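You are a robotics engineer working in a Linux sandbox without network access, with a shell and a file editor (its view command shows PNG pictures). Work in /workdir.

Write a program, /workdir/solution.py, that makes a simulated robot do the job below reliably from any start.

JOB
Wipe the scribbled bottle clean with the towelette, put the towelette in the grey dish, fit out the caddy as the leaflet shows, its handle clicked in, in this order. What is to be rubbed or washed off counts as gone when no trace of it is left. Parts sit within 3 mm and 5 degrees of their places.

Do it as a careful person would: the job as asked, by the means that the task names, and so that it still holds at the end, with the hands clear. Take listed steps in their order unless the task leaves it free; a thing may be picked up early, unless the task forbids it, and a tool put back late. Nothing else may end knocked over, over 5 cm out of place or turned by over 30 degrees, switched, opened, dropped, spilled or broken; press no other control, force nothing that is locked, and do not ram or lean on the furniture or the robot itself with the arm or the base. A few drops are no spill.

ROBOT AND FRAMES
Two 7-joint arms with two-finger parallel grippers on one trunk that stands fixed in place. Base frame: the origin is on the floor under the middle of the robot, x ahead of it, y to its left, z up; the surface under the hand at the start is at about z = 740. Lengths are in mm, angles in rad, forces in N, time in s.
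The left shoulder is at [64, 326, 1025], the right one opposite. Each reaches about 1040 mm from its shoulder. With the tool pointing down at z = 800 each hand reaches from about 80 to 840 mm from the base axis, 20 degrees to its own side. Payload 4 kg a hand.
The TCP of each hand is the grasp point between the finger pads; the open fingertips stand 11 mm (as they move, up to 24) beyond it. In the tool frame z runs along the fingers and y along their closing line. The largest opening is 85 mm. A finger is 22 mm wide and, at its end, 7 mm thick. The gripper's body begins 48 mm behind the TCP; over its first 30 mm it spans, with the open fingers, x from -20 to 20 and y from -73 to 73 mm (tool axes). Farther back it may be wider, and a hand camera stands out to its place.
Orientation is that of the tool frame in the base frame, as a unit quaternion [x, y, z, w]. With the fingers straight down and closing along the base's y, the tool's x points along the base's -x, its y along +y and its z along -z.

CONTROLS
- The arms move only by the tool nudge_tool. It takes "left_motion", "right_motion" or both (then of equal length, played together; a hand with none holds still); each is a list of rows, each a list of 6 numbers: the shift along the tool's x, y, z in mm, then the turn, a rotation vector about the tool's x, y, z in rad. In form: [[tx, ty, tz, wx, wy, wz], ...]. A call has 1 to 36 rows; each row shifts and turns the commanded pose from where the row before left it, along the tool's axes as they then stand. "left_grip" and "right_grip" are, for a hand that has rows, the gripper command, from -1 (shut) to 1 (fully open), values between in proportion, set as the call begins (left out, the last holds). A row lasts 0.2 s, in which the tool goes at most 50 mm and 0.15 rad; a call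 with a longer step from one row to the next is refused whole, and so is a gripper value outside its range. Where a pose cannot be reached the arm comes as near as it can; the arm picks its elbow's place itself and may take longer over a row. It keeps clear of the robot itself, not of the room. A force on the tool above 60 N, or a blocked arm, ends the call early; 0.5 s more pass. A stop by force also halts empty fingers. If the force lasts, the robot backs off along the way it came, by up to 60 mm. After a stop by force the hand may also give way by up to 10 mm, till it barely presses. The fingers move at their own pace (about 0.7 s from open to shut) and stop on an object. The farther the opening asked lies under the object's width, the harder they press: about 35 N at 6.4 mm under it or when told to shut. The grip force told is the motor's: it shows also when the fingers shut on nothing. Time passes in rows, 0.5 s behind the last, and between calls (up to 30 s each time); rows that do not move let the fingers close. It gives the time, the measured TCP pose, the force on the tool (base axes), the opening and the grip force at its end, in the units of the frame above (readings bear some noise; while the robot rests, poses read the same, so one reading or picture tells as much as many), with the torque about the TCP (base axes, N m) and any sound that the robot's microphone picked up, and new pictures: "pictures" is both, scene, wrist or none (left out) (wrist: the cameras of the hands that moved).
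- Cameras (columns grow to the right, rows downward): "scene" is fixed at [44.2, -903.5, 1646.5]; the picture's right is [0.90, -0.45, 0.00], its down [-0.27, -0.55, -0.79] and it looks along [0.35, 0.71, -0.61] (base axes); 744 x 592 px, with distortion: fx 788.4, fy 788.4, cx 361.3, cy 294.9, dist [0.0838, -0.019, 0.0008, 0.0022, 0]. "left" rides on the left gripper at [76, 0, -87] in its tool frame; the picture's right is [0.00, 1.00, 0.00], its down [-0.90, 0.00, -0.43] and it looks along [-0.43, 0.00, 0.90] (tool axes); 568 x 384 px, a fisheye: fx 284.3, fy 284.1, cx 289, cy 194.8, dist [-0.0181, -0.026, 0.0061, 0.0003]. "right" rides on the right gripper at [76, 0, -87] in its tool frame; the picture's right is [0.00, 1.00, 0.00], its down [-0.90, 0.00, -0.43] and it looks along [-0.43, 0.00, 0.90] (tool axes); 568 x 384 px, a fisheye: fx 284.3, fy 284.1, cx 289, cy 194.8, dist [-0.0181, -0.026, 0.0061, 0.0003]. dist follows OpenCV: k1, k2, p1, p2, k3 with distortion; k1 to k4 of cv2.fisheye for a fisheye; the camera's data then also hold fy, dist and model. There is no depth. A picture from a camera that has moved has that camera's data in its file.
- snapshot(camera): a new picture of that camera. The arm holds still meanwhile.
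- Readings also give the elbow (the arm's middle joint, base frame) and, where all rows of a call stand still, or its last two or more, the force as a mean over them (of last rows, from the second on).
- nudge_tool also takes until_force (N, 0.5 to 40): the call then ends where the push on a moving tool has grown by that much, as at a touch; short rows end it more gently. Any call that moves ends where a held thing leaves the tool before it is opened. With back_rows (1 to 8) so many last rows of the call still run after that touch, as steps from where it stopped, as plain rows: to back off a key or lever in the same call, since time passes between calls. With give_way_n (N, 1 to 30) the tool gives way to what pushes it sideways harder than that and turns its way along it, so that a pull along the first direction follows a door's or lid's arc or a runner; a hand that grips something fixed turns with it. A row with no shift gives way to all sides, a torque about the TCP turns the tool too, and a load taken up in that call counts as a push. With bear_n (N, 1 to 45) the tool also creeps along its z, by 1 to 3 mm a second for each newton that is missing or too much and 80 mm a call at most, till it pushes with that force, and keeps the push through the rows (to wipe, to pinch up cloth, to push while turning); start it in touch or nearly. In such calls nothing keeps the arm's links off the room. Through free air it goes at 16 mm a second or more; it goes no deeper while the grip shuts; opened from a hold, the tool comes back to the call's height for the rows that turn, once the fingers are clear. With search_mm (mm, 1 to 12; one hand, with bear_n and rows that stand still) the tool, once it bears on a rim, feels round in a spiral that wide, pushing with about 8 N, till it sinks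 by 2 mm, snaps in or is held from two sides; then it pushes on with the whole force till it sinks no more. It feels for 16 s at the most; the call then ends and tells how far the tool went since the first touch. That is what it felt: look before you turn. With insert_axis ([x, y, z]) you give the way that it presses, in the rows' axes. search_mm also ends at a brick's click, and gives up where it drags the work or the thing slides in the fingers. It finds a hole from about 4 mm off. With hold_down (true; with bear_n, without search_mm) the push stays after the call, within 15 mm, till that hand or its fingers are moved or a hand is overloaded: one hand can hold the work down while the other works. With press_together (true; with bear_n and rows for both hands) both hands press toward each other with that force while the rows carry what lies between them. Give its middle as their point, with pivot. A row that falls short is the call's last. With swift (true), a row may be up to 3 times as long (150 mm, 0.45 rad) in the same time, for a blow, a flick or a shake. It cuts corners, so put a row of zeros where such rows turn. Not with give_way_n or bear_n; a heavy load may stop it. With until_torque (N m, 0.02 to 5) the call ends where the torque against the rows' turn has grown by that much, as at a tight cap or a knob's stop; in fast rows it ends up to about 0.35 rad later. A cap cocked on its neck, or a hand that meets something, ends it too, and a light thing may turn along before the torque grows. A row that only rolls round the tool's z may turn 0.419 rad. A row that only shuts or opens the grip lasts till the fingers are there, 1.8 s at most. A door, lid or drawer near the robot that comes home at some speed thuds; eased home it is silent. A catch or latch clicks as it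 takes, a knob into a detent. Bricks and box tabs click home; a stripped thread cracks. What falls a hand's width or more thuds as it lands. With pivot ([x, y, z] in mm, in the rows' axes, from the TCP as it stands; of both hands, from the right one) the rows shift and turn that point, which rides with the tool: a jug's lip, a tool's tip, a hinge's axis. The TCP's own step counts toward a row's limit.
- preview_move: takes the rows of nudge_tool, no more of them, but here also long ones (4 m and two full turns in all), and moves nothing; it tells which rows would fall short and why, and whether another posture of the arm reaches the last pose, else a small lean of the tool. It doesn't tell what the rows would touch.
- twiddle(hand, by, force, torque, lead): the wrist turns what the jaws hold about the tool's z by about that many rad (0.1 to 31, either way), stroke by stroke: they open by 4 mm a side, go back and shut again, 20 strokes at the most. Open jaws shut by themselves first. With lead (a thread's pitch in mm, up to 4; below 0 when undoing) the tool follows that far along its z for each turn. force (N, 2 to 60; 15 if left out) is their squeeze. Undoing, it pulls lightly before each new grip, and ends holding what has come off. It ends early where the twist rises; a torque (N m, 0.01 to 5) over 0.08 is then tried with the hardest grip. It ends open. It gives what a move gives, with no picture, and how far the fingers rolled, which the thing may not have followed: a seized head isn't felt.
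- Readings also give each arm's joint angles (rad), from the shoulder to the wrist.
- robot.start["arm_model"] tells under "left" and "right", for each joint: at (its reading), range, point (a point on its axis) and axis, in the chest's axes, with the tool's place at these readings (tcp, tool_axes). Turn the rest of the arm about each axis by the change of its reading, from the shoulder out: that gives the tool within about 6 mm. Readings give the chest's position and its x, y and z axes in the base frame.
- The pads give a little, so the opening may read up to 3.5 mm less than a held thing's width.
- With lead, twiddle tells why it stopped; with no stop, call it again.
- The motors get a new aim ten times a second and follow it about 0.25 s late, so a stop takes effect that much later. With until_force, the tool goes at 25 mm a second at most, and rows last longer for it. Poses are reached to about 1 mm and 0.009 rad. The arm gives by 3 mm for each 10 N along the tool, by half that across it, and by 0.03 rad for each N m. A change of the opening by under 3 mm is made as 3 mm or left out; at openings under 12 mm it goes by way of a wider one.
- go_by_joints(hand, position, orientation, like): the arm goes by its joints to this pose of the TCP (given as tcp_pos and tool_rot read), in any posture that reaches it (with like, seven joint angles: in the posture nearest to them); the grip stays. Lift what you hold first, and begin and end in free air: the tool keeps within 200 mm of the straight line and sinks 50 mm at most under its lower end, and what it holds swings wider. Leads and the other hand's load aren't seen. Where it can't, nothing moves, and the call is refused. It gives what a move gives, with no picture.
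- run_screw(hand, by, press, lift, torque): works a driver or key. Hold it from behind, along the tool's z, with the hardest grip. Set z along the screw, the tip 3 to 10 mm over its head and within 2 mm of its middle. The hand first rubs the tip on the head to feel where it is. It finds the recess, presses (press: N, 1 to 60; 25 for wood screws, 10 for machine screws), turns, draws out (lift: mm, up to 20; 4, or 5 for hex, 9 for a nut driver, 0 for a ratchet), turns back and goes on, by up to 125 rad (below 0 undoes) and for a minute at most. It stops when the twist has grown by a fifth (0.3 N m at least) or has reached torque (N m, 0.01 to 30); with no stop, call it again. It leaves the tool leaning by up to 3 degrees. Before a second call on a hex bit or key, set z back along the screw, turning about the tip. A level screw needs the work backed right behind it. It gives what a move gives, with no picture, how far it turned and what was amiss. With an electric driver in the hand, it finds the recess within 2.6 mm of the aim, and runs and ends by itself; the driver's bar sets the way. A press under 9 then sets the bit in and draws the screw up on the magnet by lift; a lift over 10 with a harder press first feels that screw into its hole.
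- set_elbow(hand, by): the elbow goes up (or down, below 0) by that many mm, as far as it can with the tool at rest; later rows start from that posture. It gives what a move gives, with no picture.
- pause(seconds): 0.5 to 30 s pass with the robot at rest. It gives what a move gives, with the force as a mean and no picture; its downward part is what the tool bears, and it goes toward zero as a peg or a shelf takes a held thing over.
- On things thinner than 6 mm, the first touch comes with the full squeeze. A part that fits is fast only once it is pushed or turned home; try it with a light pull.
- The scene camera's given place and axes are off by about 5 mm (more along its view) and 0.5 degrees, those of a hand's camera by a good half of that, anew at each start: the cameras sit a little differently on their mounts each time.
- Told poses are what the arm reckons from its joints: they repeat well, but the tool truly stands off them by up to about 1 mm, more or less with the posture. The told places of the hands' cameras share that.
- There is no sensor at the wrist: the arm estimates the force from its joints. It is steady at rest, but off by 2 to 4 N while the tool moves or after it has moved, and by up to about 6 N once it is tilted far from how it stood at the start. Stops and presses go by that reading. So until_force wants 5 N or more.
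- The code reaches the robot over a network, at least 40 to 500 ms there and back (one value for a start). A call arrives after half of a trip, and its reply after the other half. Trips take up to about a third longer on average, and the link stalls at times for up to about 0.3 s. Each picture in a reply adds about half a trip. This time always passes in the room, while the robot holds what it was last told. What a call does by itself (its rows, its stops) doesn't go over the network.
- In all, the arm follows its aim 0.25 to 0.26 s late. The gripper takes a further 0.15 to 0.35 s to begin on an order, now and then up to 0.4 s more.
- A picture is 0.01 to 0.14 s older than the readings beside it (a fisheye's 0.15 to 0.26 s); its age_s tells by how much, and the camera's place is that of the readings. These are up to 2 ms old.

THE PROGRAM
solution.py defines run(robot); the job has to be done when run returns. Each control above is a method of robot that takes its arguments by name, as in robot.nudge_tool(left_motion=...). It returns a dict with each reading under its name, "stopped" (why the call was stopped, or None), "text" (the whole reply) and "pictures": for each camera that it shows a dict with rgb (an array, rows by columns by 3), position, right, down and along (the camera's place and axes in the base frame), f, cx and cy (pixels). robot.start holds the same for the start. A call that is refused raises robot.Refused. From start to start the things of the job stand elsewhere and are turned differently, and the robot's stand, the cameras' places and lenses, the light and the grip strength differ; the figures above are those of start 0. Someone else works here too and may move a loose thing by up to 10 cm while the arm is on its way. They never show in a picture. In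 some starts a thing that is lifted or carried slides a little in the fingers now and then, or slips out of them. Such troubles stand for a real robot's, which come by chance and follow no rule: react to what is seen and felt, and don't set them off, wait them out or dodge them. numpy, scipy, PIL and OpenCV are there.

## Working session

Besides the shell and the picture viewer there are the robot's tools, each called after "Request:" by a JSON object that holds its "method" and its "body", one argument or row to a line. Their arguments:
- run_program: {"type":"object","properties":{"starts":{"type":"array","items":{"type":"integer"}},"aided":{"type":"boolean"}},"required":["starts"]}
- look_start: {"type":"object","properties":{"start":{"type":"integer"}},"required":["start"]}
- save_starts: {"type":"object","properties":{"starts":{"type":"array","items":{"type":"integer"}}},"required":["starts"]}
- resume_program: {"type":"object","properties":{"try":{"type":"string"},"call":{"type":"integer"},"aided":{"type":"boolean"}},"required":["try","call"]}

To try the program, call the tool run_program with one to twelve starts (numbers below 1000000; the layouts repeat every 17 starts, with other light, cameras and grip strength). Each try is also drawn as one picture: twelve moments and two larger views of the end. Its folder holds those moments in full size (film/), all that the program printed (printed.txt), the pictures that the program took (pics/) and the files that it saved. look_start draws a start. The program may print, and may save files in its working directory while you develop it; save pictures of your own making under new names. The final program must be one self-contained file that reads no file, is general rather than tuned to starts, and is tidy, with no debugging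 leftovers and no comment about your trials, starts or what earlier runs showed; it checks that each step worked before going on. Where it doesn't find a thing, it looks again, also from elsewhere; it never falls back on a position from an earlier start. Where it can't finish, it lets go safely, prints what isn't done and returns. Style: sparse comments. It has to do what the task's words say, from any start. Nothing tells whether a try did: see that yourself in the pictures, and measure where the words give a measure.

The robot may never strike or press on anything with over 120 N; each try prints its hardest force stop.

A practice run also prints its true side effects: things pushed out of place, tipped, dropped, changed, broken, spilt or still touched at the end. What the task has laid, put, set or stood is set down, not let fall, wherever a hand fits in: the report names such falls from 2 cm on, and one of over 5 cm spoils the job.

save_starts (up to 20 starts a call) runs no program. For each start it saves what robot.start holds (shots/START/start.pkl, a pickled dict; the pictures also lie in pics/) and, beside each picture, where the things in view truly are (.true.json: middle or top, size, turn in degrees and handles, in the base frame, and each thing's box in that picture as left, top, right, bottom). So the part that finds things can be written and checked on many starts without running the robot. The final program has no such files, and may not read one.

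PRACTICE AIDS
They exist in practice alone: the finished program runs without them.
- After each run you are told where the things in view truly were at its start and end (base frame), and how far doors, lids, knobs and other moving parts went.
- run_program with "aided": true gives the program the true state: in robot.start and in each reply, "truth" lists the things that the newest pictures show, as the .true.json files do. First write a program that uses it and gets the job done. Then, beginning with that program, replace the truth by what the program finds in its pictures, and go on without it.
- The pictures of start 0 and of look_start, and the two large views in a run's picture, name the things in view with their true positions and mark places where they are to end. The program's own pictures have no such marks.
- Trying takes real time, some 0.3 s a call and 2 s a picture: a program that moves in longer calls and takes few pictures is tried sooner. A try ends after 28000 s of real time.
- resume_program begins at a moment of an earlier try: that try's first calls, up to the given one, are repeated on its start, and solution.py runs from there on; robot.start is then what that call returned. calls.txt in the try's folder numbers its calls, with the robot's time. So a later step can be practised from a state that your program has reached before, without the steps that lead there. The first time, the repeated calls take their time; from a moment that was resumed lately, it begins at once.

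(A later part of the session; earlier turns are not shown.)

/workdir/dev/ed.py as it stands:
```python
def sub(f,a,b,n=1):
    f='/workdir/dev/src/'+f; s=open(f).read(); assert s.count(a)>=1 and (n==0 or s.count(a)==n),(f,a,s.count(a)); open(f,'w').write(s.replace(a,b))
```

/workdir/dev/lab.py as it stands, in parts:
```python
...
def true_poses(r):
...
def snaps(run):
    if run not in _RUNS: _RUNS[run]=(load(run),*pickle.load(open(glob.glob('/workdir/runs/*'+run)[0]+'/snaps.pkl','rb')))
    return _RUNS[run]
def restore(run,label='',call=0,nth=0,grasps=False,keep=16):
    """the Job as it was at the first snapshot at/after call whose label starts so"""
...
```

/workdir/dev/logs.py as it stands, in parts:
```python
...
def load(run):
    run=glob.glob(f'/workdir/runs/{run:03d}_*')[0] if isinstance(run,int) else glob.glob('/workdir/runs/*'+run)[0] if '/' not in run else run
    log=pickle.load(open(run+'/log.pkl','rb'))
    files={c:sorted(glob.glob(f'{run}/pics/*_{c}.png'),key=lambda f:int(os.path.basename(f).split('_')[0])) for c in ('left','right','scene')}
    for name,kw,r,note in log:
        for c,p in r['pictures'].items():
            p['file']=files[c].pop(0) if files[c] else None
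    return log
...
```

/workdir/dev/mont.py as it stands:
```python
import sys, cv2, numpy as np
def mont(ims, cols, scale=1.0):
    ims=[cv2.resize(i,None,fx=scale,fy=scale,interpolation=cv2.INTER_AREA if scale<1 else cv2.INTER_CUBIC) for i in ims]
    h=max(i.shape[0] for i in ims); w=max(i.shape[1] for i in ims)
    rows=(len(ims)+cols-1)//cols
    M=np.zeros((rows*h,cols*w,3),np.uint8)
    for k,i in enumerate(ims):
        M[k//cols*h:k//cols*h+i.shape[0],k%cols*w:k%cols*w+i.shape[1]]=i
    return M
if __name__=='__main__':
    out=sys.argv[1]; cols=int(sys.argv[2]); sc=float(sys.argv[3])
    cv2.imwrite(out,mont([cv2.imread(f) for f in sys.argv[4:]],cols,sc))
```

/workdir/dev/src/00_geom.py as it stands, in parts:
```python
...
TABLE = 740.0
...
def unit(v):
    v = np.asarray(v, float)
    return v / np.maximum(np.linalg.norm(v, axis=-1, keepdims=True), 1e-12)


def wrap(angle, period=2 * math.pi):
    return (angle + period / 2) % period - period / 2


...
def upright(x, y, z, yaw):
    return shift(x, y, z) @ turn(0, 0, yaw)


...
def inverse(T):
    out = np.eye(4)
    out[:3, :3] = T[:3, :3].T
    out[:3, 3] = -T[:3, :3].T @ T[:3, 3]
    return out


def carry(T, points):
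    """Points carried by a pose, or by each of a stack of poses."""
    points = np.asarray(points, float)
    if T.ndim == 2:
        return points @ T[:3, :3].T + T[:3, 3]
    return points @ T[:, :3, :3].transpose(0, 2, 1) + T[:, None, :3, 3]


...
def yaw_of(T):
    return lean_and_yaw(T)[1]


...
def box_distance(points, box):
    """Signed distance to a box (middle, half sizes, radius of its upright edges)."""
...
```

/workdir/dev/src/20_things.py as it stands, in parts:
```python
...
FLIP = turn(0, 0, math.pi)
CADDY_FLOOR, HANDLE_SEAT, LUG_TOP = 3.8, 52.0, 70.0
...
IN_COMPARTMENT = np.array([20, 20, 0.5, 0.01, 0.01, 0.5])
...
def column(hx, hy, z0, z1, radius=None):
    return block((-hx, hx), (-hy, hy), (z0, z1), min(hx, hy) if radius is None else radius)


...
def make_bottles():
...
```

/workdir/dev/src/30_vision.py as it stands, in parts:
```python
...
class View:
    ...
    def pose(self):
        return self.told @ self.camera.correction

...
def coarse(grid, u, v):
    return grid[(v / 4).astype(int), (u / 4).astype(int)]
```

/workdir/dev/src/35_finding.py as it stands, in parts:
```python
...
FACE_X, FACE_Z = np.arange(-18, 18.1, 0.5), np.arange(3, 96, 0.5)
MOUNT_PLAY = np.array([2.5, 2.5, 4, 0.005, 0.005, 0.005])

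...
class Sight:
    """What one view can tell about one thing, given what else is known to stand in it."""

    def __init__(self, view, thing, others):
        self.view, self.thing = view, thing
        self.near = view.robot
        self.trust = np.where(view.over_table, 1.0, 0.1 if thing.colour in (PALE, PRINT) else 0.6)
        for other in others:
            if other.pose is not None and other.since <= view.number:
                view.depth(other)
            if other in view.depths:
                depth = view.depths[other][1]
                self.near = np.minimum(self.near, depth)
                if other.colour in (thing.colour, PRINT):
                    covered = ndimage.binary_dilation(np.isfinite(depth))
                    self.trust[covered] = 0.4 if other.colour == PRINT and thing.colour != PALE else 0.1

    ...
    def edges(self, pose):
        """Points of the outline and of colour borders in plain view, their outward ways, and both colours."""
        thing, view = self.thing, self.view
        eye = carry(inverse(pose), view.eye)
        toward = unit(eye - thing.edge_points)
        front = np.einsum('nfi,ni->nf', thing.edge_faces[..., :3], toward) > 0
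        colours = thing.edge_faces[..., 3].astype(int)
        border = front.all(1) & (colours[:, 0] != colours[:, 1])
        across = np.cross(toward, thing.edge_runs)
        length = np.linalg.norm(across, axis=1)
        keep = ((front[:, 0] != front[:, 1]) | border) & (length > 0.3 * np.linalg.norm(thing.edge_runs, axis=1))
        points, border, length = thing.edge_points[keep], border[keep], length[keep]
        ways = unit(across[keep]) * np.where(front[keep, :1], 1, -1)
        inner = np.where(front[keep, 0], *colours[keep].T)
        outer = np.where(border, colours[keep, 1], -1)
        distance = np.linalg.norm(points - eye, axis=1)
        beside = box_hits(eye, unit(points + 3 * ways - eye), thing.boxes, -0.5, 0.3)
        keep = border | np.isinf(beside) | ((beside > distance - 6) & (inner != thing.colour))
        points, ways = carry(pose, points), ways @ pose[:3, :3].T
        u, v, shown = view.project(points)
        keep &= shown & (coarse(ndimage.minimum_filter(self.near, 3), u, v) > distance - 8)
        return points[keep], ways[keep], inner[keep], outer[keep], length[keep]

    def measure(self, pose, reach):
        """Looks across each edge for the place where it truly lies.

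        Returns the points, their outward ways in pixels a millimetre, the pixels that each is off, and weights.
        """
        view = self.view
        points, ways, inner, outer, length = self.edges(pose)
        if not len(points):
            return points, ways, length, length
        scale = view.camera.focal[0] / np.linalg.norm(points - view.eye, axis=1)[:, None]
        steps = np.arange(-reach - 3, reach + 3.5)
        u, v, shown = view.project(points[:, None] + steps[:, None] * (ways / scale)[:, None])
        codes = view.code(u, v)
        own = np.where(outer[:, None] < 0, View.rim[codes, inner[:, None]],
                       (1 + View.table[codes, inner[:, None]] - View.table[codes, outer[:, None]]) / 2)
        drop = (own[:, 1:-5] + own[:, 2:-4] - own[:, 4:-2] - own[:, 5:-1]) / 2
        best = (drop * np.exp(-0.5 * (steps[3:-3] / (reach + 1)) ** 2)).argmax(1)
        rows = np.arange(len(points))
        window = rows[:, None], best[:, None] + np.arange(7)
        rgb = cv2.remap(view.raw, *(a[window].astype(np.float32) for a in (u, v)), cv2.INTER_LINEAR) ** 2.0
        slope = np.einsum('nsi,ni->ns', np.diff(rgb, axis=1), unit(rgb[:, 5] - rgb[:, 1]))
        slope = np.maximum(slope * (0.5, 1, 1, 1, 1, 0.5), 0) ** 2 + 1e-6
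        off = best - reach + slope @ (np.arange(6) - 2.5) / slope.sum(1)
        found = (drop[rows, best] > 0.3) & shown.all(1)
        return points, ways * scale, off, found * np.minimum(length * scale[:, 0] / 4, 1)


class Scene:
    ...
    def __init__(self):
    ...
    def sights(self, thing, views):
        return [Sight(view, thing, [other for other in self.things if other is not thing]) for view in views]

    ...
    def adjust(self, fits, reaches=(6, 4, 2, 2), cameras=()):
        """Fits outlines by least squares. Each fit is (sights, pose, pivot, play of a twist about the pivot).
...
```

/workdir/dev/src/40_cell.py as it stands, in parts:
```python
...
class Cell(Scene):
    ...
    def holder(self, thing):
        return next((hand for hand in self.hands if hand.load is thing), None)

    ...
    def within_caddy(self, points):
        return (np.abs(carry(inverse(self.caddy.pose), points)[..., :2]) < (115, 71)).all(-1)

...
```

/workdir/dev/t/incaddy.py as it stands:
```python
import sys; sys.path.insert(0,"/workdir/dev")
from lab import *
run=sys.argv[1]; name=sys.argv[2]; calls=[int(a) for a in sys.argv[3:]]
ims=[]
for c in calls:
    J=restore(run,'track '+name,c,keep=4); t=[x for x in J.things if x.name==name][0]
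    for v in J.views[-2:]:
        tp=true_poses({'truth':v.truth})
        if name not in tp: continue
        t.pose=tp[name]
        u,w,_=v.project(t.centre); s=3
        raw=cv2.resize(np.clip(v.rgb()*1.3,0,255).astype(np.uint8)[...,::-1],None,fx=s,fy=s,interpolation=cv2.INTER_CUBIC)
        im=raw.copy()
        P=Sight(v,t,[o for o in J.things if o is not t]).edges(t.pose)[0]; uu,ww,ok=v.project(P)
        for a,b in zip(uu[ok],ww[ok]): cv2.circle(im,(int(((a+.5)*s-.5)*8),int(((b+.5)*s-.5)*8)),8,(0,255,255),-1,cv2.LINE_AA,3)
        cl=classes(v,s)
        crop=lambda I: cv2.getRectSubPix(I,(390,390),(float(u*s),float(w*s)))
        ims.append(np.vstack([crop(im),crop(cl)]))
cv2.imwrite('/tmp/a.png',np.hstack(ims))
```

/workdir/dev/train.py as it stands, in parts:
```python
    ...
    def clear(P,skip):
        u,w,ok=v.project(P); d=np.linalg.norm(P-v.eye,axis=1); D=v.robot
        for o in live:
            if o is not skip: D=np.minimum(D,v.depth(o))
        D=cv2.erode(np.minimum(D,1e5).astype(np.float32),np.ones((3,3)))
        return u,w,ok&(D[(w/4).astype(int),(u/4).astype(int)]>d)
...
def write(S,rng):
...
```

```bash
cd /workdir/dev; python3 - <<'E'
from ed import sub
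sub('src/35_finding.py','''        border = front.all(1) & (colours[:, 0] != colours[:, 1])
''','''        crown = (thing.edge_faces[:, 0, 2] > 0.99) & (thing.edge_points[:, 2] > 105) & self.crowned
        border = front.all(1) & ((colours[:, 0] != colours[:, 1]) | crown)
''') if False else None
E
cat ed.py; sed -n 1,5p logs.py
```

```text
def sub(f,a,b,n=1):
    f='/workdir/dev/src/'+f; s=open(f).read(); assert s.count(a)>=1 and (n==0 or s.count(a)==n),(f,a,s.count(a)); open(f,'w').write(s.replace(a,b))
import pickle, glob, cv2, numpy as np, os
def load(run):
    run=glob.glob(f'/workdir/runs/{run:03d}_*')[0] if isinstance(run,int) else glob.glob('/workdir/runs/*'+run)[0] if '/' not in run else run
    log=pickle.load(open(run+'/log.pkl','rb'))
    files={c:sorted(glob.glob(f'{run}/pics/*_{c}.png'),key=lambda f:int(os.path.basename(f).split('_')[0])) for c in ('left','right','scene')}
```

```bash
cd /workdir/dev; python3 - <<'E'
from ed import sub
sub('35_finding.py','''    def __init__(self, view, thing, others):
        self.view, self.thing = view, thing
''','''    def __init__(self, view, thing, others, caddy=None):
        self.view, self.thing, self.caddy = view, thing, caddy
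''')
sub('35_finding.py','''        border = front.all(1) & (colours[:, 0] != colours[:, 1])
''','''        crown = (thing.edge_faces[:, 0, 2] > 0.99) & (thing.edge_points[:, 2] > 105) & (toward[:, 2] > 0.3) & CROWN[0]
        border = front.all(1) & ((colours[:, 0] != colours[:, 1]) | crown)
''')
sub('35_finding.py','''        keep &= shown & (coarse(ndimage.minimum_filter(self.near, 3), u, v) > distance - 8)
''','''        keep &= shown & (coarse(ndimage.minimum_filter(self.near, 3), u, v) > distance - 8)
        if self.caddy is not None:
            keep &= box_distance(carry(inverse(self.caddy), points), SHADE[0]) > 0
''')
sub('35_finding.py','''        drop = (own[:, 1:-5]''','''        pixels = cv2.remap(view.raw, u.astype(np.float32), v.astype(np.float32), cv2.INTER_LINEAR)
        own = np.where((inner == outer)[:, None], 2.5 * np.log(pixels.sum(-1) + 30.0), own)
        drop = (own[:, 1:-5]''')
sub('35_finding.py','''        rgb = cv2.remap(view.raw, *(a[window].astype(np.float32) for a in (u, v)), cv2.INTER_LINEAR) ** 2.0
''','''        rgb = pixels[window] ** 2.0
''')
sub('35_finding.py','''        return [Sight(view, thing, [other for other in self.things if other is not thing]) for view in views]''',
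'''        others = [other for other in self.things if other is not thing]
        return [Sight(view, thing, others, self.caddy.pose if thing in self.bottles else None) for view in views]''')
sub('35_finding.py','''MOUNT_PLAY =''','''SHADE, CROWN = [column(117, 73, 0, 80)], [True]
MOUNT_PLAY =''')
E
cat > t/icev.py <<'E'
import sys; sys.path.insert(0,"/workdir/dev")
from lab import *
import lab
from collections import defaultdict
res=defaultdict(list)
TIGHT=np.array([20,20,0.2,0.001,0.001,0.5])
def variants():
    for nm,H,cr,play in (('old',0.1,False,IN_COMPARTMENT),('tight',0.1,False,TIGHT),('H70',70,False,TIGHT),('H70c',70,True,TIGHT),('H90c',90,True,TIGHT),('H102c',102,True,TIGHT)):
        SHADE[0]=column(117,73,0,H); CROWN[0]=cr; yield nm,play
for run in sorted(os.path.basename(p) for p in glob.glob('/workdir/runs/014_*')):
    log,sn,shots=snaps(run); seen=set()
    for n,lab_,S in sn:
        if not lab_.startswith('track ') or lab_[6:] not in [b.name for b in make_bottles()] if False else not lab_.startswith('track '): continue
        name=lab_[6:]
        if name not in ('conditioner bottle','hair oil','bath foam','hand cream','deodorant','talc') or S['things'][name][2]!='IN_COMPARTMENT': continue
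        note=log[n-1][3].split()[0] if log[n-1][3] else ''
        kind={'inspect':'insp','review':'rev','seat':'own','take':'own'}.get(note)
        if kind is None: continue
        J=restore(run,lab_,n,keep=1 if kind=='own' else 2); t=[x for x in J.things if x.name==name][0]
        tp=true_poses({'truth':J.views[-1].truth})
        if name not in tp or 'caddy' not in tp: continue
        true=inverse(tp['caddy'])@tp[name]; start=upright(*t.pose[:2,3],TABLE+CADDY_FLOOR,yaw_of(t.pose))
        t.pose=start
        cad=J.adjust([(J.sights(J.caddy,J.views),J.caddy.pose,J.caddy.pivot,J.caddy.play)],(3,2))[0]
        for nm,play in variants():
            t.play=play
            p=J.adjust([(J.sights(t,J.views),start,t.pivot,t.freedom)],(7,4,2,2))[0]
            e=carry(inverse(cad)@p,t.middle)-carry(true,t.middle); a=math.degrees(wrap(yaw_of(inverse(cad)@p)-yaw_of(true),math.pi))*(not t.round)
            res[name,kind,nm].append((e[0],e[1],a,int(run.split('start')[1]),n))
    lab._RUNS.clear()
pickle.dump(dict(res),open('/tmp/icev.pkl','wb'))
for name,kind in sorted({k[:2] for k in res}):
    print(f'{name[:9]:9s} {kind:4s} n{len(res[name,kind,"old"]):3d}',' | '.join(f'{nm} '+'%.1f/%.1f %.1f/%.1f'%(np.sqrt((np.hypot(*r[:,:2].T)**2).mean()),np.hypot(*r[:,:2].T).max(),np.sqrt((r[:,2]**2).mean()),np.abs(r[:,2]).max()) for nm,_ in variants() for r in [np.array(res[name,kind,nm])]))
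E
time python3 t/icev.py
```

```text
bath foam insp n 28 old 31.4/166.0 2.0/4.6 | tight 31.4/166.3 1.8/4.4 | H70 31.4/166.3 1.6/3.0 | H70c 31.4/166.1 0.9/1.4 | H90c 31.4/166.1 0.9/1.6 | H102c 31.4/166.1 1.2/2.3
bath foam own  n 39 old 26.6/165.7 3.1/12.3 | tight 26.6/165.8 4.2/17.9 | H70 26.6/165.8 4.0/21.5 | H70c 26.5/165.4 2.7/13.8 | H90c 26.5/165.4 2.7/14.3 | H102c 26.5/165.4 4.4/21.0
bath foam rev  n 20 old 64.1/165.7 4.6/16.5 | tight 64.1/165.7 4.4/15.7 | H70 64.1/165.5 3.7/14.2 | H70c 64.0/165.5 1.3/2.8 | H90c 64.0/165.4 1.3/2.8 | H102c 64.0/165.5 1.5/3.9
condition insp n 34 old 72.4/174.2 2.6/5.6 | tight 72.6/174.2 2.7/6.5 | H70 72.6/174.4 2.8/6.9 | H70c 72.6/174.4 2.9/7.5 | H90c 72.6/174.6 3.1/7.2 | H102c 72.6/174.7 3.6/8.1
condition own  n 42 old 70.2/174.3 2.3/4.4 | tight 70.2/174.0 1.9/3.5 | H70 70.2/174.0 2.0/3.7 | H70c 70.3/174.3 2.1/4.9 | H90c 70.3/174.2 2.3/4.8 | H102c 70.3/174.1 5.2/10.9
condition rev  n 20 old 66.7/173.2 3.0/6.7 | tight 66.9/173.5 2.8/7.1 | H70 67.0/173.4 2.9/6.0 | H70c 67.1/173.5 2.9/7.3 | H90c 67.1/173.6 2.8/6.8 | H102c 67.2/173.6 2.9/6.2
deodorant insp n 51 old 22.9/76.3 4.0/7.0 | tight 22.9/76.8 4.3/6.7 | H70 22.9/76.8 4.3/7.4 | H70c 22.9/76.9 3.9/8.0 | H90c 22.9/77.1 3.8/8.2 | H102c 22.9/77.2 2.6/7.0
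deodorant own  n 79 old 24.4/76.9 3.5/5.8 | tight 24.5/77.0 3.4/6.3 | H70 24.5/77.1 3.3/5.7 | H70c 24.6/77.1 2.9/5.3 | H90c 24.6/77.1 2.6/5.0 | H102c 24.6/77.2 2.4/4.9
deodorant rev  n 20 old 28.6/74.1 4.1/6.5 | tight 28.7/74.3 4.3/6.1 | H70 28.7/74.3 4.2/6.2 | H70c 28.6/74.3 3.4/5.5 | H90c 28.6/74.4 3.2/5.2 | H102c 28.6/74.4 1.9/3.6
hair oil  insp n  9 old 32.7/72.1 0.0/0.0 | tight 32.8/72.3 0.0/0.0 | H70 32.8/72.3 0.0/0.0 | H70c 32.8/72.4 0.0/0.0 | H90c 32.8/72.4 0.0/0.0 | H102c 32.9/72.5 0.0/0.0
hair oil  own  n 10 old 37.5/72.2 0.0/0.0 | tight 37.6/72.3 0.0/0.0 | H70 37.6/72.3 0.0/0.0 | H70c 37.6/72.4 0.0/0.0 | H90c 37.6/72.4 0.0/0.0 | H102c 37.7/72.5 0.0/0.0
hair oil  rev  n 20 old 28.0/72.6 0.0/0.0 | tight 28.0/72.6 0.0/0.0 | H70 28.0/72.7 0.0/0.0 | H70c 28.1/72.7 0.0/0.0 | H90c 28.1/72.6 0.0/0.0 | H102c 28.1/72.6 0.0/0.0
hand crea insp n 16 old 41.8/167.3 1.2/3.1 | tight 41.9/167.5 1.3/3.2 | H70 41.8/167.4 0.9/2.2 | H70c 41.9/167.4 0.6/1.2 | H90c 41.8/167.2 0.5/0.9 | H102c 41.8/167.2 0.4/0.9
hand crea own  n 24 old 34.1/166.7 2.4/6.9 | tight 34.1/166.8 1.5/3.0 | H70 34.1/166.3 4.0/9.7 | H70c 34.1/166.7 0.8/2.5 | H90c 34.0/166.4 0.7/2.9 | H102c 34.1/166.6 0.5/1.4
hand crea rev  n 20 old 64.7/167.2 0.9/1.9 | tight 64.7/167.2 0.9/2.0 | H70 64.6/167.0 0.7/1.7 | H70c 64.5/167.0 0.6/1.6 | H90c 64.5/167.0 0.6/1.3 | H102c 64.5/167.1 0.5/1.1
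talc      insp n 11 old 72.4/171.5 0.0/0.0 | tight 72.4/171.3 0.0/0.0 | H70 72.3/171.2 0.0/0.0 | H70c 72.4/171.2 0.0/0.0 | H90c 72.4/171.3 0.0/0.0 | H102c 72.4/171.1 0.0/0.0
talc      own  n 12 old 84.8/170.5 0.0/0.0 | tight 84.7/170.4 0.0/0.0 | H70 84.7/170.4 0.0/0.0 | H70c 84.7/170.3 0.0/0.0 | H90c 84.7/170.3 0.0/0.0 | H102c 84.7/170.2 0.0/0.0
talc      rev  n 20 old 65.1/168.2 0.0/0.0 | tight 65.1/168.4 0.0/0.0 | H70 65.1/168.4 0.0/0.0 | H70c 65.1/168.4 0.0/0.0 | H90c 65.1/168.4 0.0/0.0 | H102c 65.0/168.2 0.0/0.0
real	0m53.325s
user	0m51.545s
sys	0m1.639s
```

```bash
cd /workdir/dev; python3 - <<'E'
s=open('t/icev.py').read()
s=s.replace("        true=inverse(tp['caddy'])","        if tp['caddy'][:3,0]@J.caddy.pose[:3,0]<0: tp['caddy']=tp['caddy']@FLIP\n        true=inverse(tp['caddy'])")
open('t/icev.py','w').write(s)
E
python3 t/icev.py; python3 - <<'E'
import pickle,numpy as np
np.set_printoptions(suppress=True,precision=1,linewidth=200)
r=pickle.load(open('/tmp/icev.pkl','rb'))
for n in ('deodorant','conditioner bottle'):
  for k in ('insp','rev'):
    a=np.array(r[n,k,'H102c' if n[0]=='d' else 'H70c']); print(n,k,[(int(s),a[a[:,3]==s,2].round(0).tolist()) for s in np.unique(a[:,3])])
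E
```

```text
bath foam insp n 28 old 1.1/2.4 2.0/4.6 | tight 0.8/1.5 1.8/4.4 | H70 0.8/1.4 1.6/3.0 | H70c 0.8/1.3 0.9/1.4 | H90c 0.8/1.3 0.9/1.6 | H102c 0.8/1.3 1.2/2.3
bath foam own  n 39 old 1.5/5.2 3.1/12.3 | tight 1.6/6.3 4.2/17.9 | H70 1.5/6.3 4.0/21.5 | H70c 1.1/5.2 2.7/13.8 | H90c 1.1/5.1 2.7/14.3 | H102c 1.2/5.1 4.4/21.0
bath foam rev  n 20 old 1.3/2.8 4.6/16.5 | tight 1.0/2.4 4.4/15.7 | H70 0.9/1.9 3.7/14.2 | H70c 0.9/1.6 1.3/2.8 | H90c 0.9/1.7 1.3/2.8 | H102c 1.0/1.8 1.5/3.9
condition insp n 34 old 0.9/1.5 2.6/5.6 | tight 0.9/1.4 2.7/6.5 | H70 0.9/1.4 2.8/6.9 | H70c 0.9/1.4 2.9/7.5 | H90c 0.9/1.5 3.1/7.2 | H102c 0.9/1.5 3.6/8.1
condition own  n 42 old 2.1/4.6 2.3/4.4 | tight 2.0/4.5 1.9/3.5 | H70 1.9/4.2 2.0/3.7 | H70c 1.9/4.5 2.1/4.9 | H90c 1.9/4.5 2.3/4.8 | H102c 1.9/4.3 5.2/10.9
condition rev  n 20 old 1.1/2.0 3.0/6.7 | tight 0.9/1.8 2.8/7.1 | H70 0.9/1.8 2.9/6.0 | H70c 0.9/1.7 2.9/7.3 | H90c 0.8/1.6 2.8/6.8 | H102c 0.9/1.8 2.9/6.2
deodorant insp n 51 old 1.2/2.4 4.0/7.0 | tight 0.8/1.7 4.3/6.7 | H70 0.7/1.4 4.3/7.4 | H70c 0.7/1.5 3.9/8.0 | H90c 0.7/1.4 3.8/8.2 | H102c 0.7/1.6 2.6/7.0
deodorant own  n 79 old 1.1/2.4 3.5/5.8 | tight 0.8/1.7 3.4/6.3 | H70 0.7/1.6 3.3/5.7 | H70c 0.7/1.5 2.9/5.3 | H90c 0.7/1.5 2.6/5.0 | H102c 0.7/1.4 2.4/4.9
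deodorant rev  n 20 old 0.8/1.1 4.1/6.5 | tight 0.7/1.1 4.3/6.1 | H70 0.7/1.1 4.2/6.2 | H70c 0.7/1.1 3.4/5.5 | H90c 0.7/1.1 3.2/5.2 | H102c 0.7/1.2 1.9/3.6
hair oil  insp n  9 old 0.8/1.2 0.0/0.0 | tight 0.6/0.9 0.0/0.0 | H70 0.6/0.9 0.0/0.0 | H70c 0.6/1.0 0.0/0.0 | H90c 0.6/1.0 0.0/0.0 | H102c 0.5/1.0 0.0/0.0
hair oil  own  n 10 old 0.7/1.1 0.0/0.0 | tight 0.8/1.1 0.0/0.0 | H70 0.8/1.1 0.0/0.0 | H70c 0.7/0.9 0.0/0.0 | H90c 0.7/0.9 0.0/0.0 | H102c 0.7/0.9 0.0/0.0
hair oil  rev  n 20 old 0.7/1.2 0.0/0.0 | tight 0.6/1.0 0.0/0.0 | H70 0.6/1.0 0.0/0.0 | H70c 0.6/1.0 0.0/0.0 | H90c 0.6/0.9 0.0/0.0 | H102c 0.6/0.9 0.0/0.0
hand crea insp n 16 old 0.9/1.6 1.2/3.1 | tight 0.9/1.5 1.3/3.2 | H70 0.9/1.6 0.9/2.2 | H70c 1.0/1.7 0.6/1.2 | H90c 0.9/1.5 0.5/0.9 | H102c 0.8/1.6 0.4/0.9
hand crea own  n 24 old 1.9/5.5 2.4/6.9 | tight 1.6/3.6 1.5/3.0 | H70 3.5/7.4 4.0/9.7 | H70c 2.5/7.2 0.8/2.5 | H90c 1.9/6.7 0.7/2.9 | H102c 2.0/6.9 0.5/1.4
hand crea rev  n 20 old 1.0/1.3 0.9/1.9 | tight 0.9/1.3 0.9/2.0 | H70 1.0/1.4 0.7/1.7 | H70c 1.0/1.6 0.6/1.6 | H90c 1.1/1.8 0.6/1.3 | H102c 1.2/1.8 0.5/1.1
talc      insp n 11 old 0.7/1.4 0.0/0.0 | tight 0.6/1.2 0.0/0.0 | H70 0.5/1.0 0.0/0.0 | H70c 0.6/1.1 0.0/0.0 | H90c 0.6/1.1 0.0/0.0 | H102c 0.6/1.0 0.0/0.0
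talc      own  n 12 old 0.7/1.2 0.0/0.0 | tight 0.7/1.1 0.0/0.0 | H70 0.7/1.1 0.0/0.0 | H70c 0.7/1.1 0.0/0.0 | H90c 0.8/1.1 0.0/0.0 | H102c 0.7/1.2 0.0/0.0
talc      rev  n 20 old 0.6/1.1 0.0/0.0 | tight 0.5/1.1 0.0/0.0 | H70 0.5/1.0 0.0/0.0 | H70c 0.6/1.3 0.0/0.0 | H90c 0.6/1.2 0.0/0.0 | H102c 0.6/1.3 0.0/0.0
deodorant insp [(0, [2.0, 1.0, 2.0, 1.0, 2.0, -0.0, 2.0]), (1, [-3.0, -4.0, -1.0, 2.0, -4.0, -4.0, 3.0, -3.0]), (2, [1.0, 2.0, 2.0]), (3, [4.0, -2.0, 3.0, 4.0, 3.0, 3.0, -2.0, -3.0]), (4, [3.0, 2.0, 1.0, 2.0, 2.0, 0.0]), (5, [1.0, 2.0, 2.0, 4.0, 1.0, 0.0, 3.0, 1.0, 1.0, 1.0]), (6, [2.0, 7.0, 2.0, 2.0]), (7, [2.0, 3.0, 4.0, 2.0, 3.0])]
deodorant rev [(0, [0.0, 1.0, 2.0]), (1, [-0.0, 1.0, 3.0, 3.0]), (2, [3.0]), (3, [1.0, 1.0, 3.0]), (4, [1.0]), (5, [-0.0, 2.0, 2.0]), (6, [-2.0, 2.0]), (7, [-1.0, 4.0, -2.0])]
conditioner bottle insp [(0, [1.0, -0.0, 3.0, -2.0]), (1, [3.0, -3.0, 0.0, 3.0, -4.0, 6.0, 2.0, -1.0, 8.0, 0.0]), (2, [1.0]), (3, [0.0, 2.0, 3.0, 1.0]), (4, [4.0]), (5, [-0.0, 3.0, 3.0, -2.0, 1.0]), (6, [-3.0, -3.0, 1.0]), (7, [0.0, -1.0, -1.0, -0.0, 7.0, -1.0])]
conditioner bottle rev [(0, [-0.0, -1.0, 3.0]), (1, [-1.0, 3.0, 0.0, 3.0]), (2, [5.0]), (3, [-0.0, 3.0, 2.0]), (4, [3.0]), (5, [3.0, 3.0, 3.0]), (6, [1.0, 2.0]), (7, [1.0, 7.0, -2.0])]
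```

```bash
cd /workdir/dev; cat > t/shape.py <<'E'
import sys; sys.path.insert(0,"/workdir/dev")
from lab import *
import lab
from collections import defaultdict
data=defaultdict(list)
for run in sorted(os.path.basename(p) for p in glob.glob('/workdir/runs/014_*')):
    log,sn,shots=snaps(run)
    for n,lab_,S in sn:
        if not lab_.startswith('view '): continue
        J=restore(run,lab_,n,keep=1); v=J.views[-1]
        if J.table_sides is None: continue
        tp=true_poses({'truth':v.truth})
        for t in J.bottles:
            if t.name not in tp or t.pose is None or J.holder(t) or t.round: continue
            if np.linalg.norm(t.centre-v.eye)>300: continue
            T=tp[t.name].copy(); T[2,3]=TABLE+CADDY_FLOOR*J.within_caddy(T[:3,3]); t.pose=T; t.since=0
            s=J.sights(t,[v])
            T=J.adjust([(s,T,t.pivot,np.array([1.5,1.5,.1,1e-3,1e-3,1e-3]))],(4,3,2))[0]
            P,W,inner,outer,L=s[0].edges(T); P,W,off,w=s[0].measure(T,4)
            if not len(P): continue
            k=w>0; sc=np.linalg.norm(W,axis=1)
            data[t.name].append(np.c_[carry(inverse(T),P),unit(W)@T[:3,:3],off/sc,inner,outer,np.full(len(P),J.within_caddy(T[:3,3]))][k])
    lab._RUNS.clear()
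pickle.dump({k:np.vstack(v) for k,v in data.items()},open('/tmp/shape.pkl','wb'))
E
cat > t/shape2.py <<'E'
import pickle,numpy as np
D=pickle.load(open('/tmp/shape.pkl','rb'))
for name,d in D.items():
    print(name,len(d)); ang=np.degrees(np.arctan2(d[:,1]/1.6,d[:,0]))%180
    print('  angle      ',' '.join(f'{a+7:5d}' for a in range(0,180,15)))
    top=d[:,2].max()
    for lab,m in [('crown',(d[:,7]==d[:,8]))]+[(f'z{a}-{b}',(d[:,7]!=d[:,8])&(d[:,2]>=a)&(d[:,2]<b)) for a,b in ((0,40),(40,80),(80,96),(96,103),(103,109),(109,118),(118,140))]:
        if m.sum()<30: continue
        print(f'  {lab:10s} ',' '.join(f'{np.median(d[k,6]):5.1f}' if k.sum()>5 else '    .' for a in range(0,180,15) for k in [m&(ang>=a)&(ang<a+15)]),m.sum())
E
time python3 t/shape.py; python3 t/shape2.py
```

```text
conditioner bottle 34344
  angle           7    22    37    52    67    82    97   112   127   142   157   172
  crown         0.4   1.2   0.8   0.4   0.4   0.4   0.4   0.4   0.5   1.1   1.4   0.7 11427
  z0-40        -0.3  -0.6  -1.8  -1.7  -2.0  -1.6     .  -1.5  -2.3  -1.9  -0.3  -0.1 362
  z40-80        0.1  -0.4  -1.0     .     .     .     .     .     .  -0.7   0.4   0.4 198
  z80-96        0.9   0.6   0.2   0.4   0.4   0.3   0.4   0.4   0.4   0.2   0.9   1.0 3790
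  z96-103       1.3   1.2   0.0   0.2   0.3     .     .   0.3   0.0  -0.0   1.4   1.2 3958
  z103-109     -0.3  -0.2  -0.2  -0.3  -0.2  -0.3  -0.3  -0.1  -0.2  -0.2  -0.2  -0.3 6407
  z109-118     -0.0  -0.2  -0.3  -0.3     .  -0.0   0.4     .   0.2  -0.4  -0.1   0.0 1364
  z118-140     -0.0  -0.0   0.0  -0.0  -0.0  -0.0  -0.0  -0.0   0.0  -0.1   0.0   0.0 6837
hand cream 19107
  angle           7    22    37    52    67    82    97   112   127   142   157   172
  crown         0.2   0.0     .     .     .     .     .     .     .     .   0.0   0.1 7330
  z0-40        -0.2  -0.3  -0.4  -0.1  -0.5   0.0  -0.0  -0.5  -0.4  -0.2  -0.1  -0.1 1088
  z40-80       -0.1   0.2   0.5   0.6   0.5   0.7   0.4   0.5   0.5   0.5   0.1  -0.2 1318
  z80-96        0.0   0.3   0.3   0.1   0.1     .   0.3  -0.0   0.1   0.3   0.1  -0.1 2371
  z96-103       0.1   0.1     .   0.1     .     .     .     .   0.1     .  -0.3   0.1 616
  z103-109      0.1     .   0.2     .     .     .     .     .     .  -0.0     .   0.1 627
  z109-118      0.1   0.1     .     .     .     .     .     .     .     .  -0.0   0.0 1252
  z118-140      0.1   0.1     .     .     .     .     .     .     .     .   0.1   0.1 4459
bath foam 20889
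  angle           7    22    37    52    67    82    97   112   127   142   157   172
  crown         0.3   0.3  -0.0   0.2   0.4     .     .   0.4   0.2   0.0   0.4   0.5 6982
  z0-40        -0.1  -0.0  -0.3     .   0.0     .   0.3  -0.0     .  -0.4  -0.3  -0.2 463
  z40-80        0.1  -0.2  -0.2     .     .     .     .     .     .  -0.4   0.1   0.1 240
  z80-96        0.0  -0.1  -0.2     .   0.6     .     .   0.5     .  -0.3   0.1   0.2 2159
  z96-103      -0.6  -1.3  -1.9  -1.8  -1.6     .     .  -1.5  -1.7  -1.7  -1.0  -0.4 3701
  z103-109      0.3  -0.5  -1.5     .     .     .     .     .     .  -1.7  -0.5   0.3 448
  z109-118     -1.3  -0.8  -1.4     .     .     .     .     .     .  -1.4  -0.4   0.0 1166
  z118-140     -0.4  -0.3  -0.7  -0.4  -0.2     .     .  -0.2  -0.4  -0.6  -0.3  -0.3 5710
deodorant 18885
  angle           7    22    37    52    67    82    97   112   127   142   157   172
  crown        -0.0   0.9   0.8   0.6     .   0.2   0.3     .   0.5   0.9   0.8   0.1 5476
  z0-40        -0.4   0.1  -0.4  -0.7  -0.7  -0.9  -1.0  -0.6  -0.6  -0.1   0.1  -0.1 990
  z40-80        0.1   0.7  -0.0     .  -0.2     .     .  -0.4     .   0.0   0.4   0.1 578
  z80-96        0.4   0.8   0.3   0.3   0.1   0.2   0.0   0.2   0.4   0.5   0.7   0.4 3049
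  z96-103       0.4   0.8   0.3     .   0.0     .     .   0.0     .   0.3   0.8   0.6 1566
  z103-109      0.0   1.0   0.4   0.3   0.1  -0.1  -0.1   0.0   0.2   0.4   0.7   0.2 2302
  z109-118     -0.1   0.8   0.7   0.5   0.2   0.2   0.2   0.2   0.4   0.7   0.7   0.0 4918
real	0m54.603s
user	0m52.611s
sys	0m1.862s
```

```bash
cd /workdir/dev; cat > t/shape2.py <<'E'
import pickle,numpy as np,sys
D=pickle.load(open('/tmp/shape.pkl','rb'))
for name,d in D.items():
  if name[:4] not in sys.argv[1:]: continue
  for inc in (0,1):
    e=d[d[:,9]==inc]
    print(name,'caddy' if inc else 'table',len(e)); ang=np.degrees(np.arctan2(np.abs(e[:,1])/(16/27),np.abs(e[:,0])))
    print('  angle      ',' '.join(f'{a+5:5d}' for a in range(0,90,10)))
    zs=np.round(e[:,2],1); rings=[z for z in np.unique(zs) if (zs==z).sum()>150]
    groups=[(f'{"crown" if c else "ring"}{z}',(zs==z)&((e[:,7]==e[:,8])==c)) for z in rings for c in (False,True)]+[(f'side{a}-{b}',~np.isin(zs,rings)&(zs>=a)&(zs<b)) for a,b in ((0,40),(40,90),(90,108),(108,140))]
    for lab,m in groups:
        if m.sum()<60: continue
        print(f'  {lab:11s}',' '.join(f'{np.median(e[k,6]):5.1f}' if k.sum()>5 else '    .' for a in range(0,90,10) for k in [m&(ang>=a)&(ang<a+10)]),m.sum(),'nz %.1f'%np.median(e[m,5]))
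E
python3 t/shape2.py cond bath; python3 t/incaddy.py 014_start1 "conditioner bottle" 100 160
```

```text
conditioner bottle table 1505
  angle           5    15    25    35    45    55    65    75    85
  ring2.0      -0.8  -0.6   0.2     .  -0.3  -1.0  -2.1  -1.6  -1.1 201 nz -0.1
  ring108.0    -0.1     .  -0.1     .  -0.1  -0.3     .  -0.4   1.5 159 nz -0.3
  crown108.0      .     .   1.8     .   2.2   2.0   1.3  -0.2     . 96 nz -0.0
  crown132.0    0.4     .   0.4     .   0.5   0.4     .   0.3   0.2 183 nz -0.3
  side0-40     -0.2     .   0.2   0.5   0.6  -0.4  -1.9     .     . 153 nz -0.0
  side40-90    -0.1     .   0.2   0.7   1.0  -0.2  -0.7     .     . 210 nz 0.0
  side90-108   -0.1   0.2   0.7   1.1   1.2   0.5  -0.3  -0.0   0.1 274 nz 0.1
  side108-140  -0.1   0.4   0.1   0.1  -0.1  -0.3     .  -0.3  -0.2 200 nz 0.0
conditioner bottle caddy 32839
  angle           5    15    25    35    45    55    65    75    85
  ring80.5      0.5     .   1.0   1.6   0.6   0.4   0.1     .     . 613 nz 0.0
  ring86.3      0.6     .   1.0   1.5   0.6   0.4   0.2     .     . 641 nz 0.0
  ring92.1      0.4     .   1.0   1.5   0.7   0.4   0.1     .     . 675 nz 0.0
  ring95.0      0.5   0.9   1.5     .   1.6   0.9   0.4   0.4   0.3 1746 nz 0.1
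  ring96.5      0.8     .   1.3   1.6   1.3   0.4  -0.0     .     . 679 nz 0.1
  ring99.5        .   0.9   1.4   1.6   1.4   0.3   0.0     .     . 678 nz 0.1
  ring101.0     0.7   1.1     .   1.6   1.5   0.9   0.4   0.2   0.3 2433 nz 0.3
  ring103.2       .   0.7   1.2     .   1.2   0.2  -0.4     .     . 536 nz 0.3
  ring105.5     0.5   1.0     .   1.2   1.0   1.1   0.5   0.6   0.6 1058 nz 0.3
  ring108.0    -0.3     .  -0.3     .  -0.4  -0.4   0.3  -0.2  -0.3 4403 nz -0.3
  crown108.0    0.8     .   0.3     .   1.9   2.3   1.4   0.8   1.1 4534 nz 0.1
  ring110.7       .  -0.0     .  -0.0     .  -0.2  -0.3  -0.2   0.4 289 nz 0.0
  ring110.8       .  -0.1     .  -0.1     .  -0.1  -0.4  -0.2   0.5 364 nz -0.0
  ring116.2       .   0.0     .  -0.0     .  -0.1  -0.4  -0.2   0.1 619 nz -0.0
  ring121.7       .   0.1     .  -0.1     .  -0.3  -0.7  -0.1  -0.1 307 nz 0.0
  ring121.8       .   0.0     .  -0.1     .  -0.3  -0.4  -0.3  -0.0 363 nz -0.0
  ring127.2       .  -0.0     .   0.0     .  -0.2  -0.4  -0.1  -0.0 602 nz 0.0
  ring130.0    -0.1     .  -0.1     .  -0.0  -0.0     .   0.0  -0.0 4424 nz 0.3
  ring131.0       .   0.2     .   0.1     .   0.1   0.1   0.1   0.1 192 nz 0.6
  ring132.0     0.1     .   0.1     .   0.1   0.1     .   0.1   0.0 733 nz 0.7
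  crown132.0    0.4     .   0.6     .   0.7   0.5     .   0.4   0.3 6614 nz -0.1
  side90-108      .   0.6     .     .   1.0   0.4  -0.2  -0.2     . 198 nz 0.4
  side108-140     .  -0.0     .  -0.2     .  -0.2  -0.5  -1.0  -0.1 79 nz -0.0
bath foam table 1715
  angle           5    15    25    35    45    55    65    75    85
  ring2.0      -0.7  -0.6  -0.1     .  -0.1  -0.4  -0.5  -0.5     . 205 nz -0.2
  ring100.5    -0.5  -0.2  -0.1     .  -0.5  -1.0  -1.2  -1.6  -1.4 252 nz -0.3
  ring124.0    -0.9  -0.3     .  -0.1  -0.1  -0.3  -0.6  -0.4  -0.1 192 nz 0.3
  ring126.0       .  -0.3     .   0.1   0.1  -0.2  -0.2   0.0   0.1 99 nz 0.8
  crown126.0    0.6   0.6     .   0.8   0.7   0.2   0.2   0.6   0.7 216 nz -0.3
  side0-40      0.1     .  -0.1   0.0  -0.0  -0.2  -0.4   0.1   0.3 274 nz -0.0
  side40-90     0.0     .   0.3   0.3   0.2  -0.1  -0.2     .     . 269 nz -0.0
  side90-108   -0.1   0.3   0.4   0.1   0.0  -0.2  -0.7     .     . 97 nz 0.1
  side108-140     .  -0.4  -0.1  -0.2  -0.2  -1.0  -0.7     .     . 111 nz 0.1
bath foam caddy 19174
  angle           5    15    25    35    45    55    65    75    85
  ring81.2      0.0     .   0.2   0.5   0.3  -0.1  -0.4     .     . 573 nz 0.0
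  ring87.1     -0.0     .   0.3   0.6   0.2  -0.1  -0.4     .     . 568 nz 0.0
  ring90.0     -0.1   0.1   0.4     .   0.3  -0.1  -0.1   0.5     . 619 nz 0.1
  ring92.6     -0.1     .   0.3   0.6   0.5   0.0   0.0     .     . 270 nz 0.2
  ring100.5    -0.7  -0.5  -0.4     .  -0.8  -1.4  -1.8  -1.8  -1.5 3305 nz -0.3
  ring103.4     0.3     .   0.2   0.1  -0.5  -0.6  -1.7     .     . 417 nz 0.1
  ring109.3       .   0.1   0.0   0.1  -0.5  -0.7  -1.7     .     . 511 nz 0.1
  ring115.2       .  -0.5  -0.2  -0.1  -0.5  -0.7  -1.2     .     . 593 nz 0.1
  ring121.1       .  -0.5  -0.4  -0.5  -0.8  -1.0  -0.9     .     . 585 nz 0.1
  ring124.0    -0.6  -0.4     .  -0.1  -0.2  -0.5  -0.7  -0.5  -0.2 3562 nz 0.3
  ring125.0       .  -0.3  -0.1  -0.1  -0.1  -0.3  -0.0     .     . 212 nz 0.6
  ring126.0    -0.2  -0.1     .   0.0   0.1   0.0  -0.2   0.1  -0.0 1011 nz 0.7
  crown126.0    0.1   0.3     .   0.5   0.4   0.2  -0.0   0.2   0.4 6766 nz -0.1
  side90-108    0.3     .   0.2   0.8   0.8   0.5   0.4     .     . 134 nz 0.2
```

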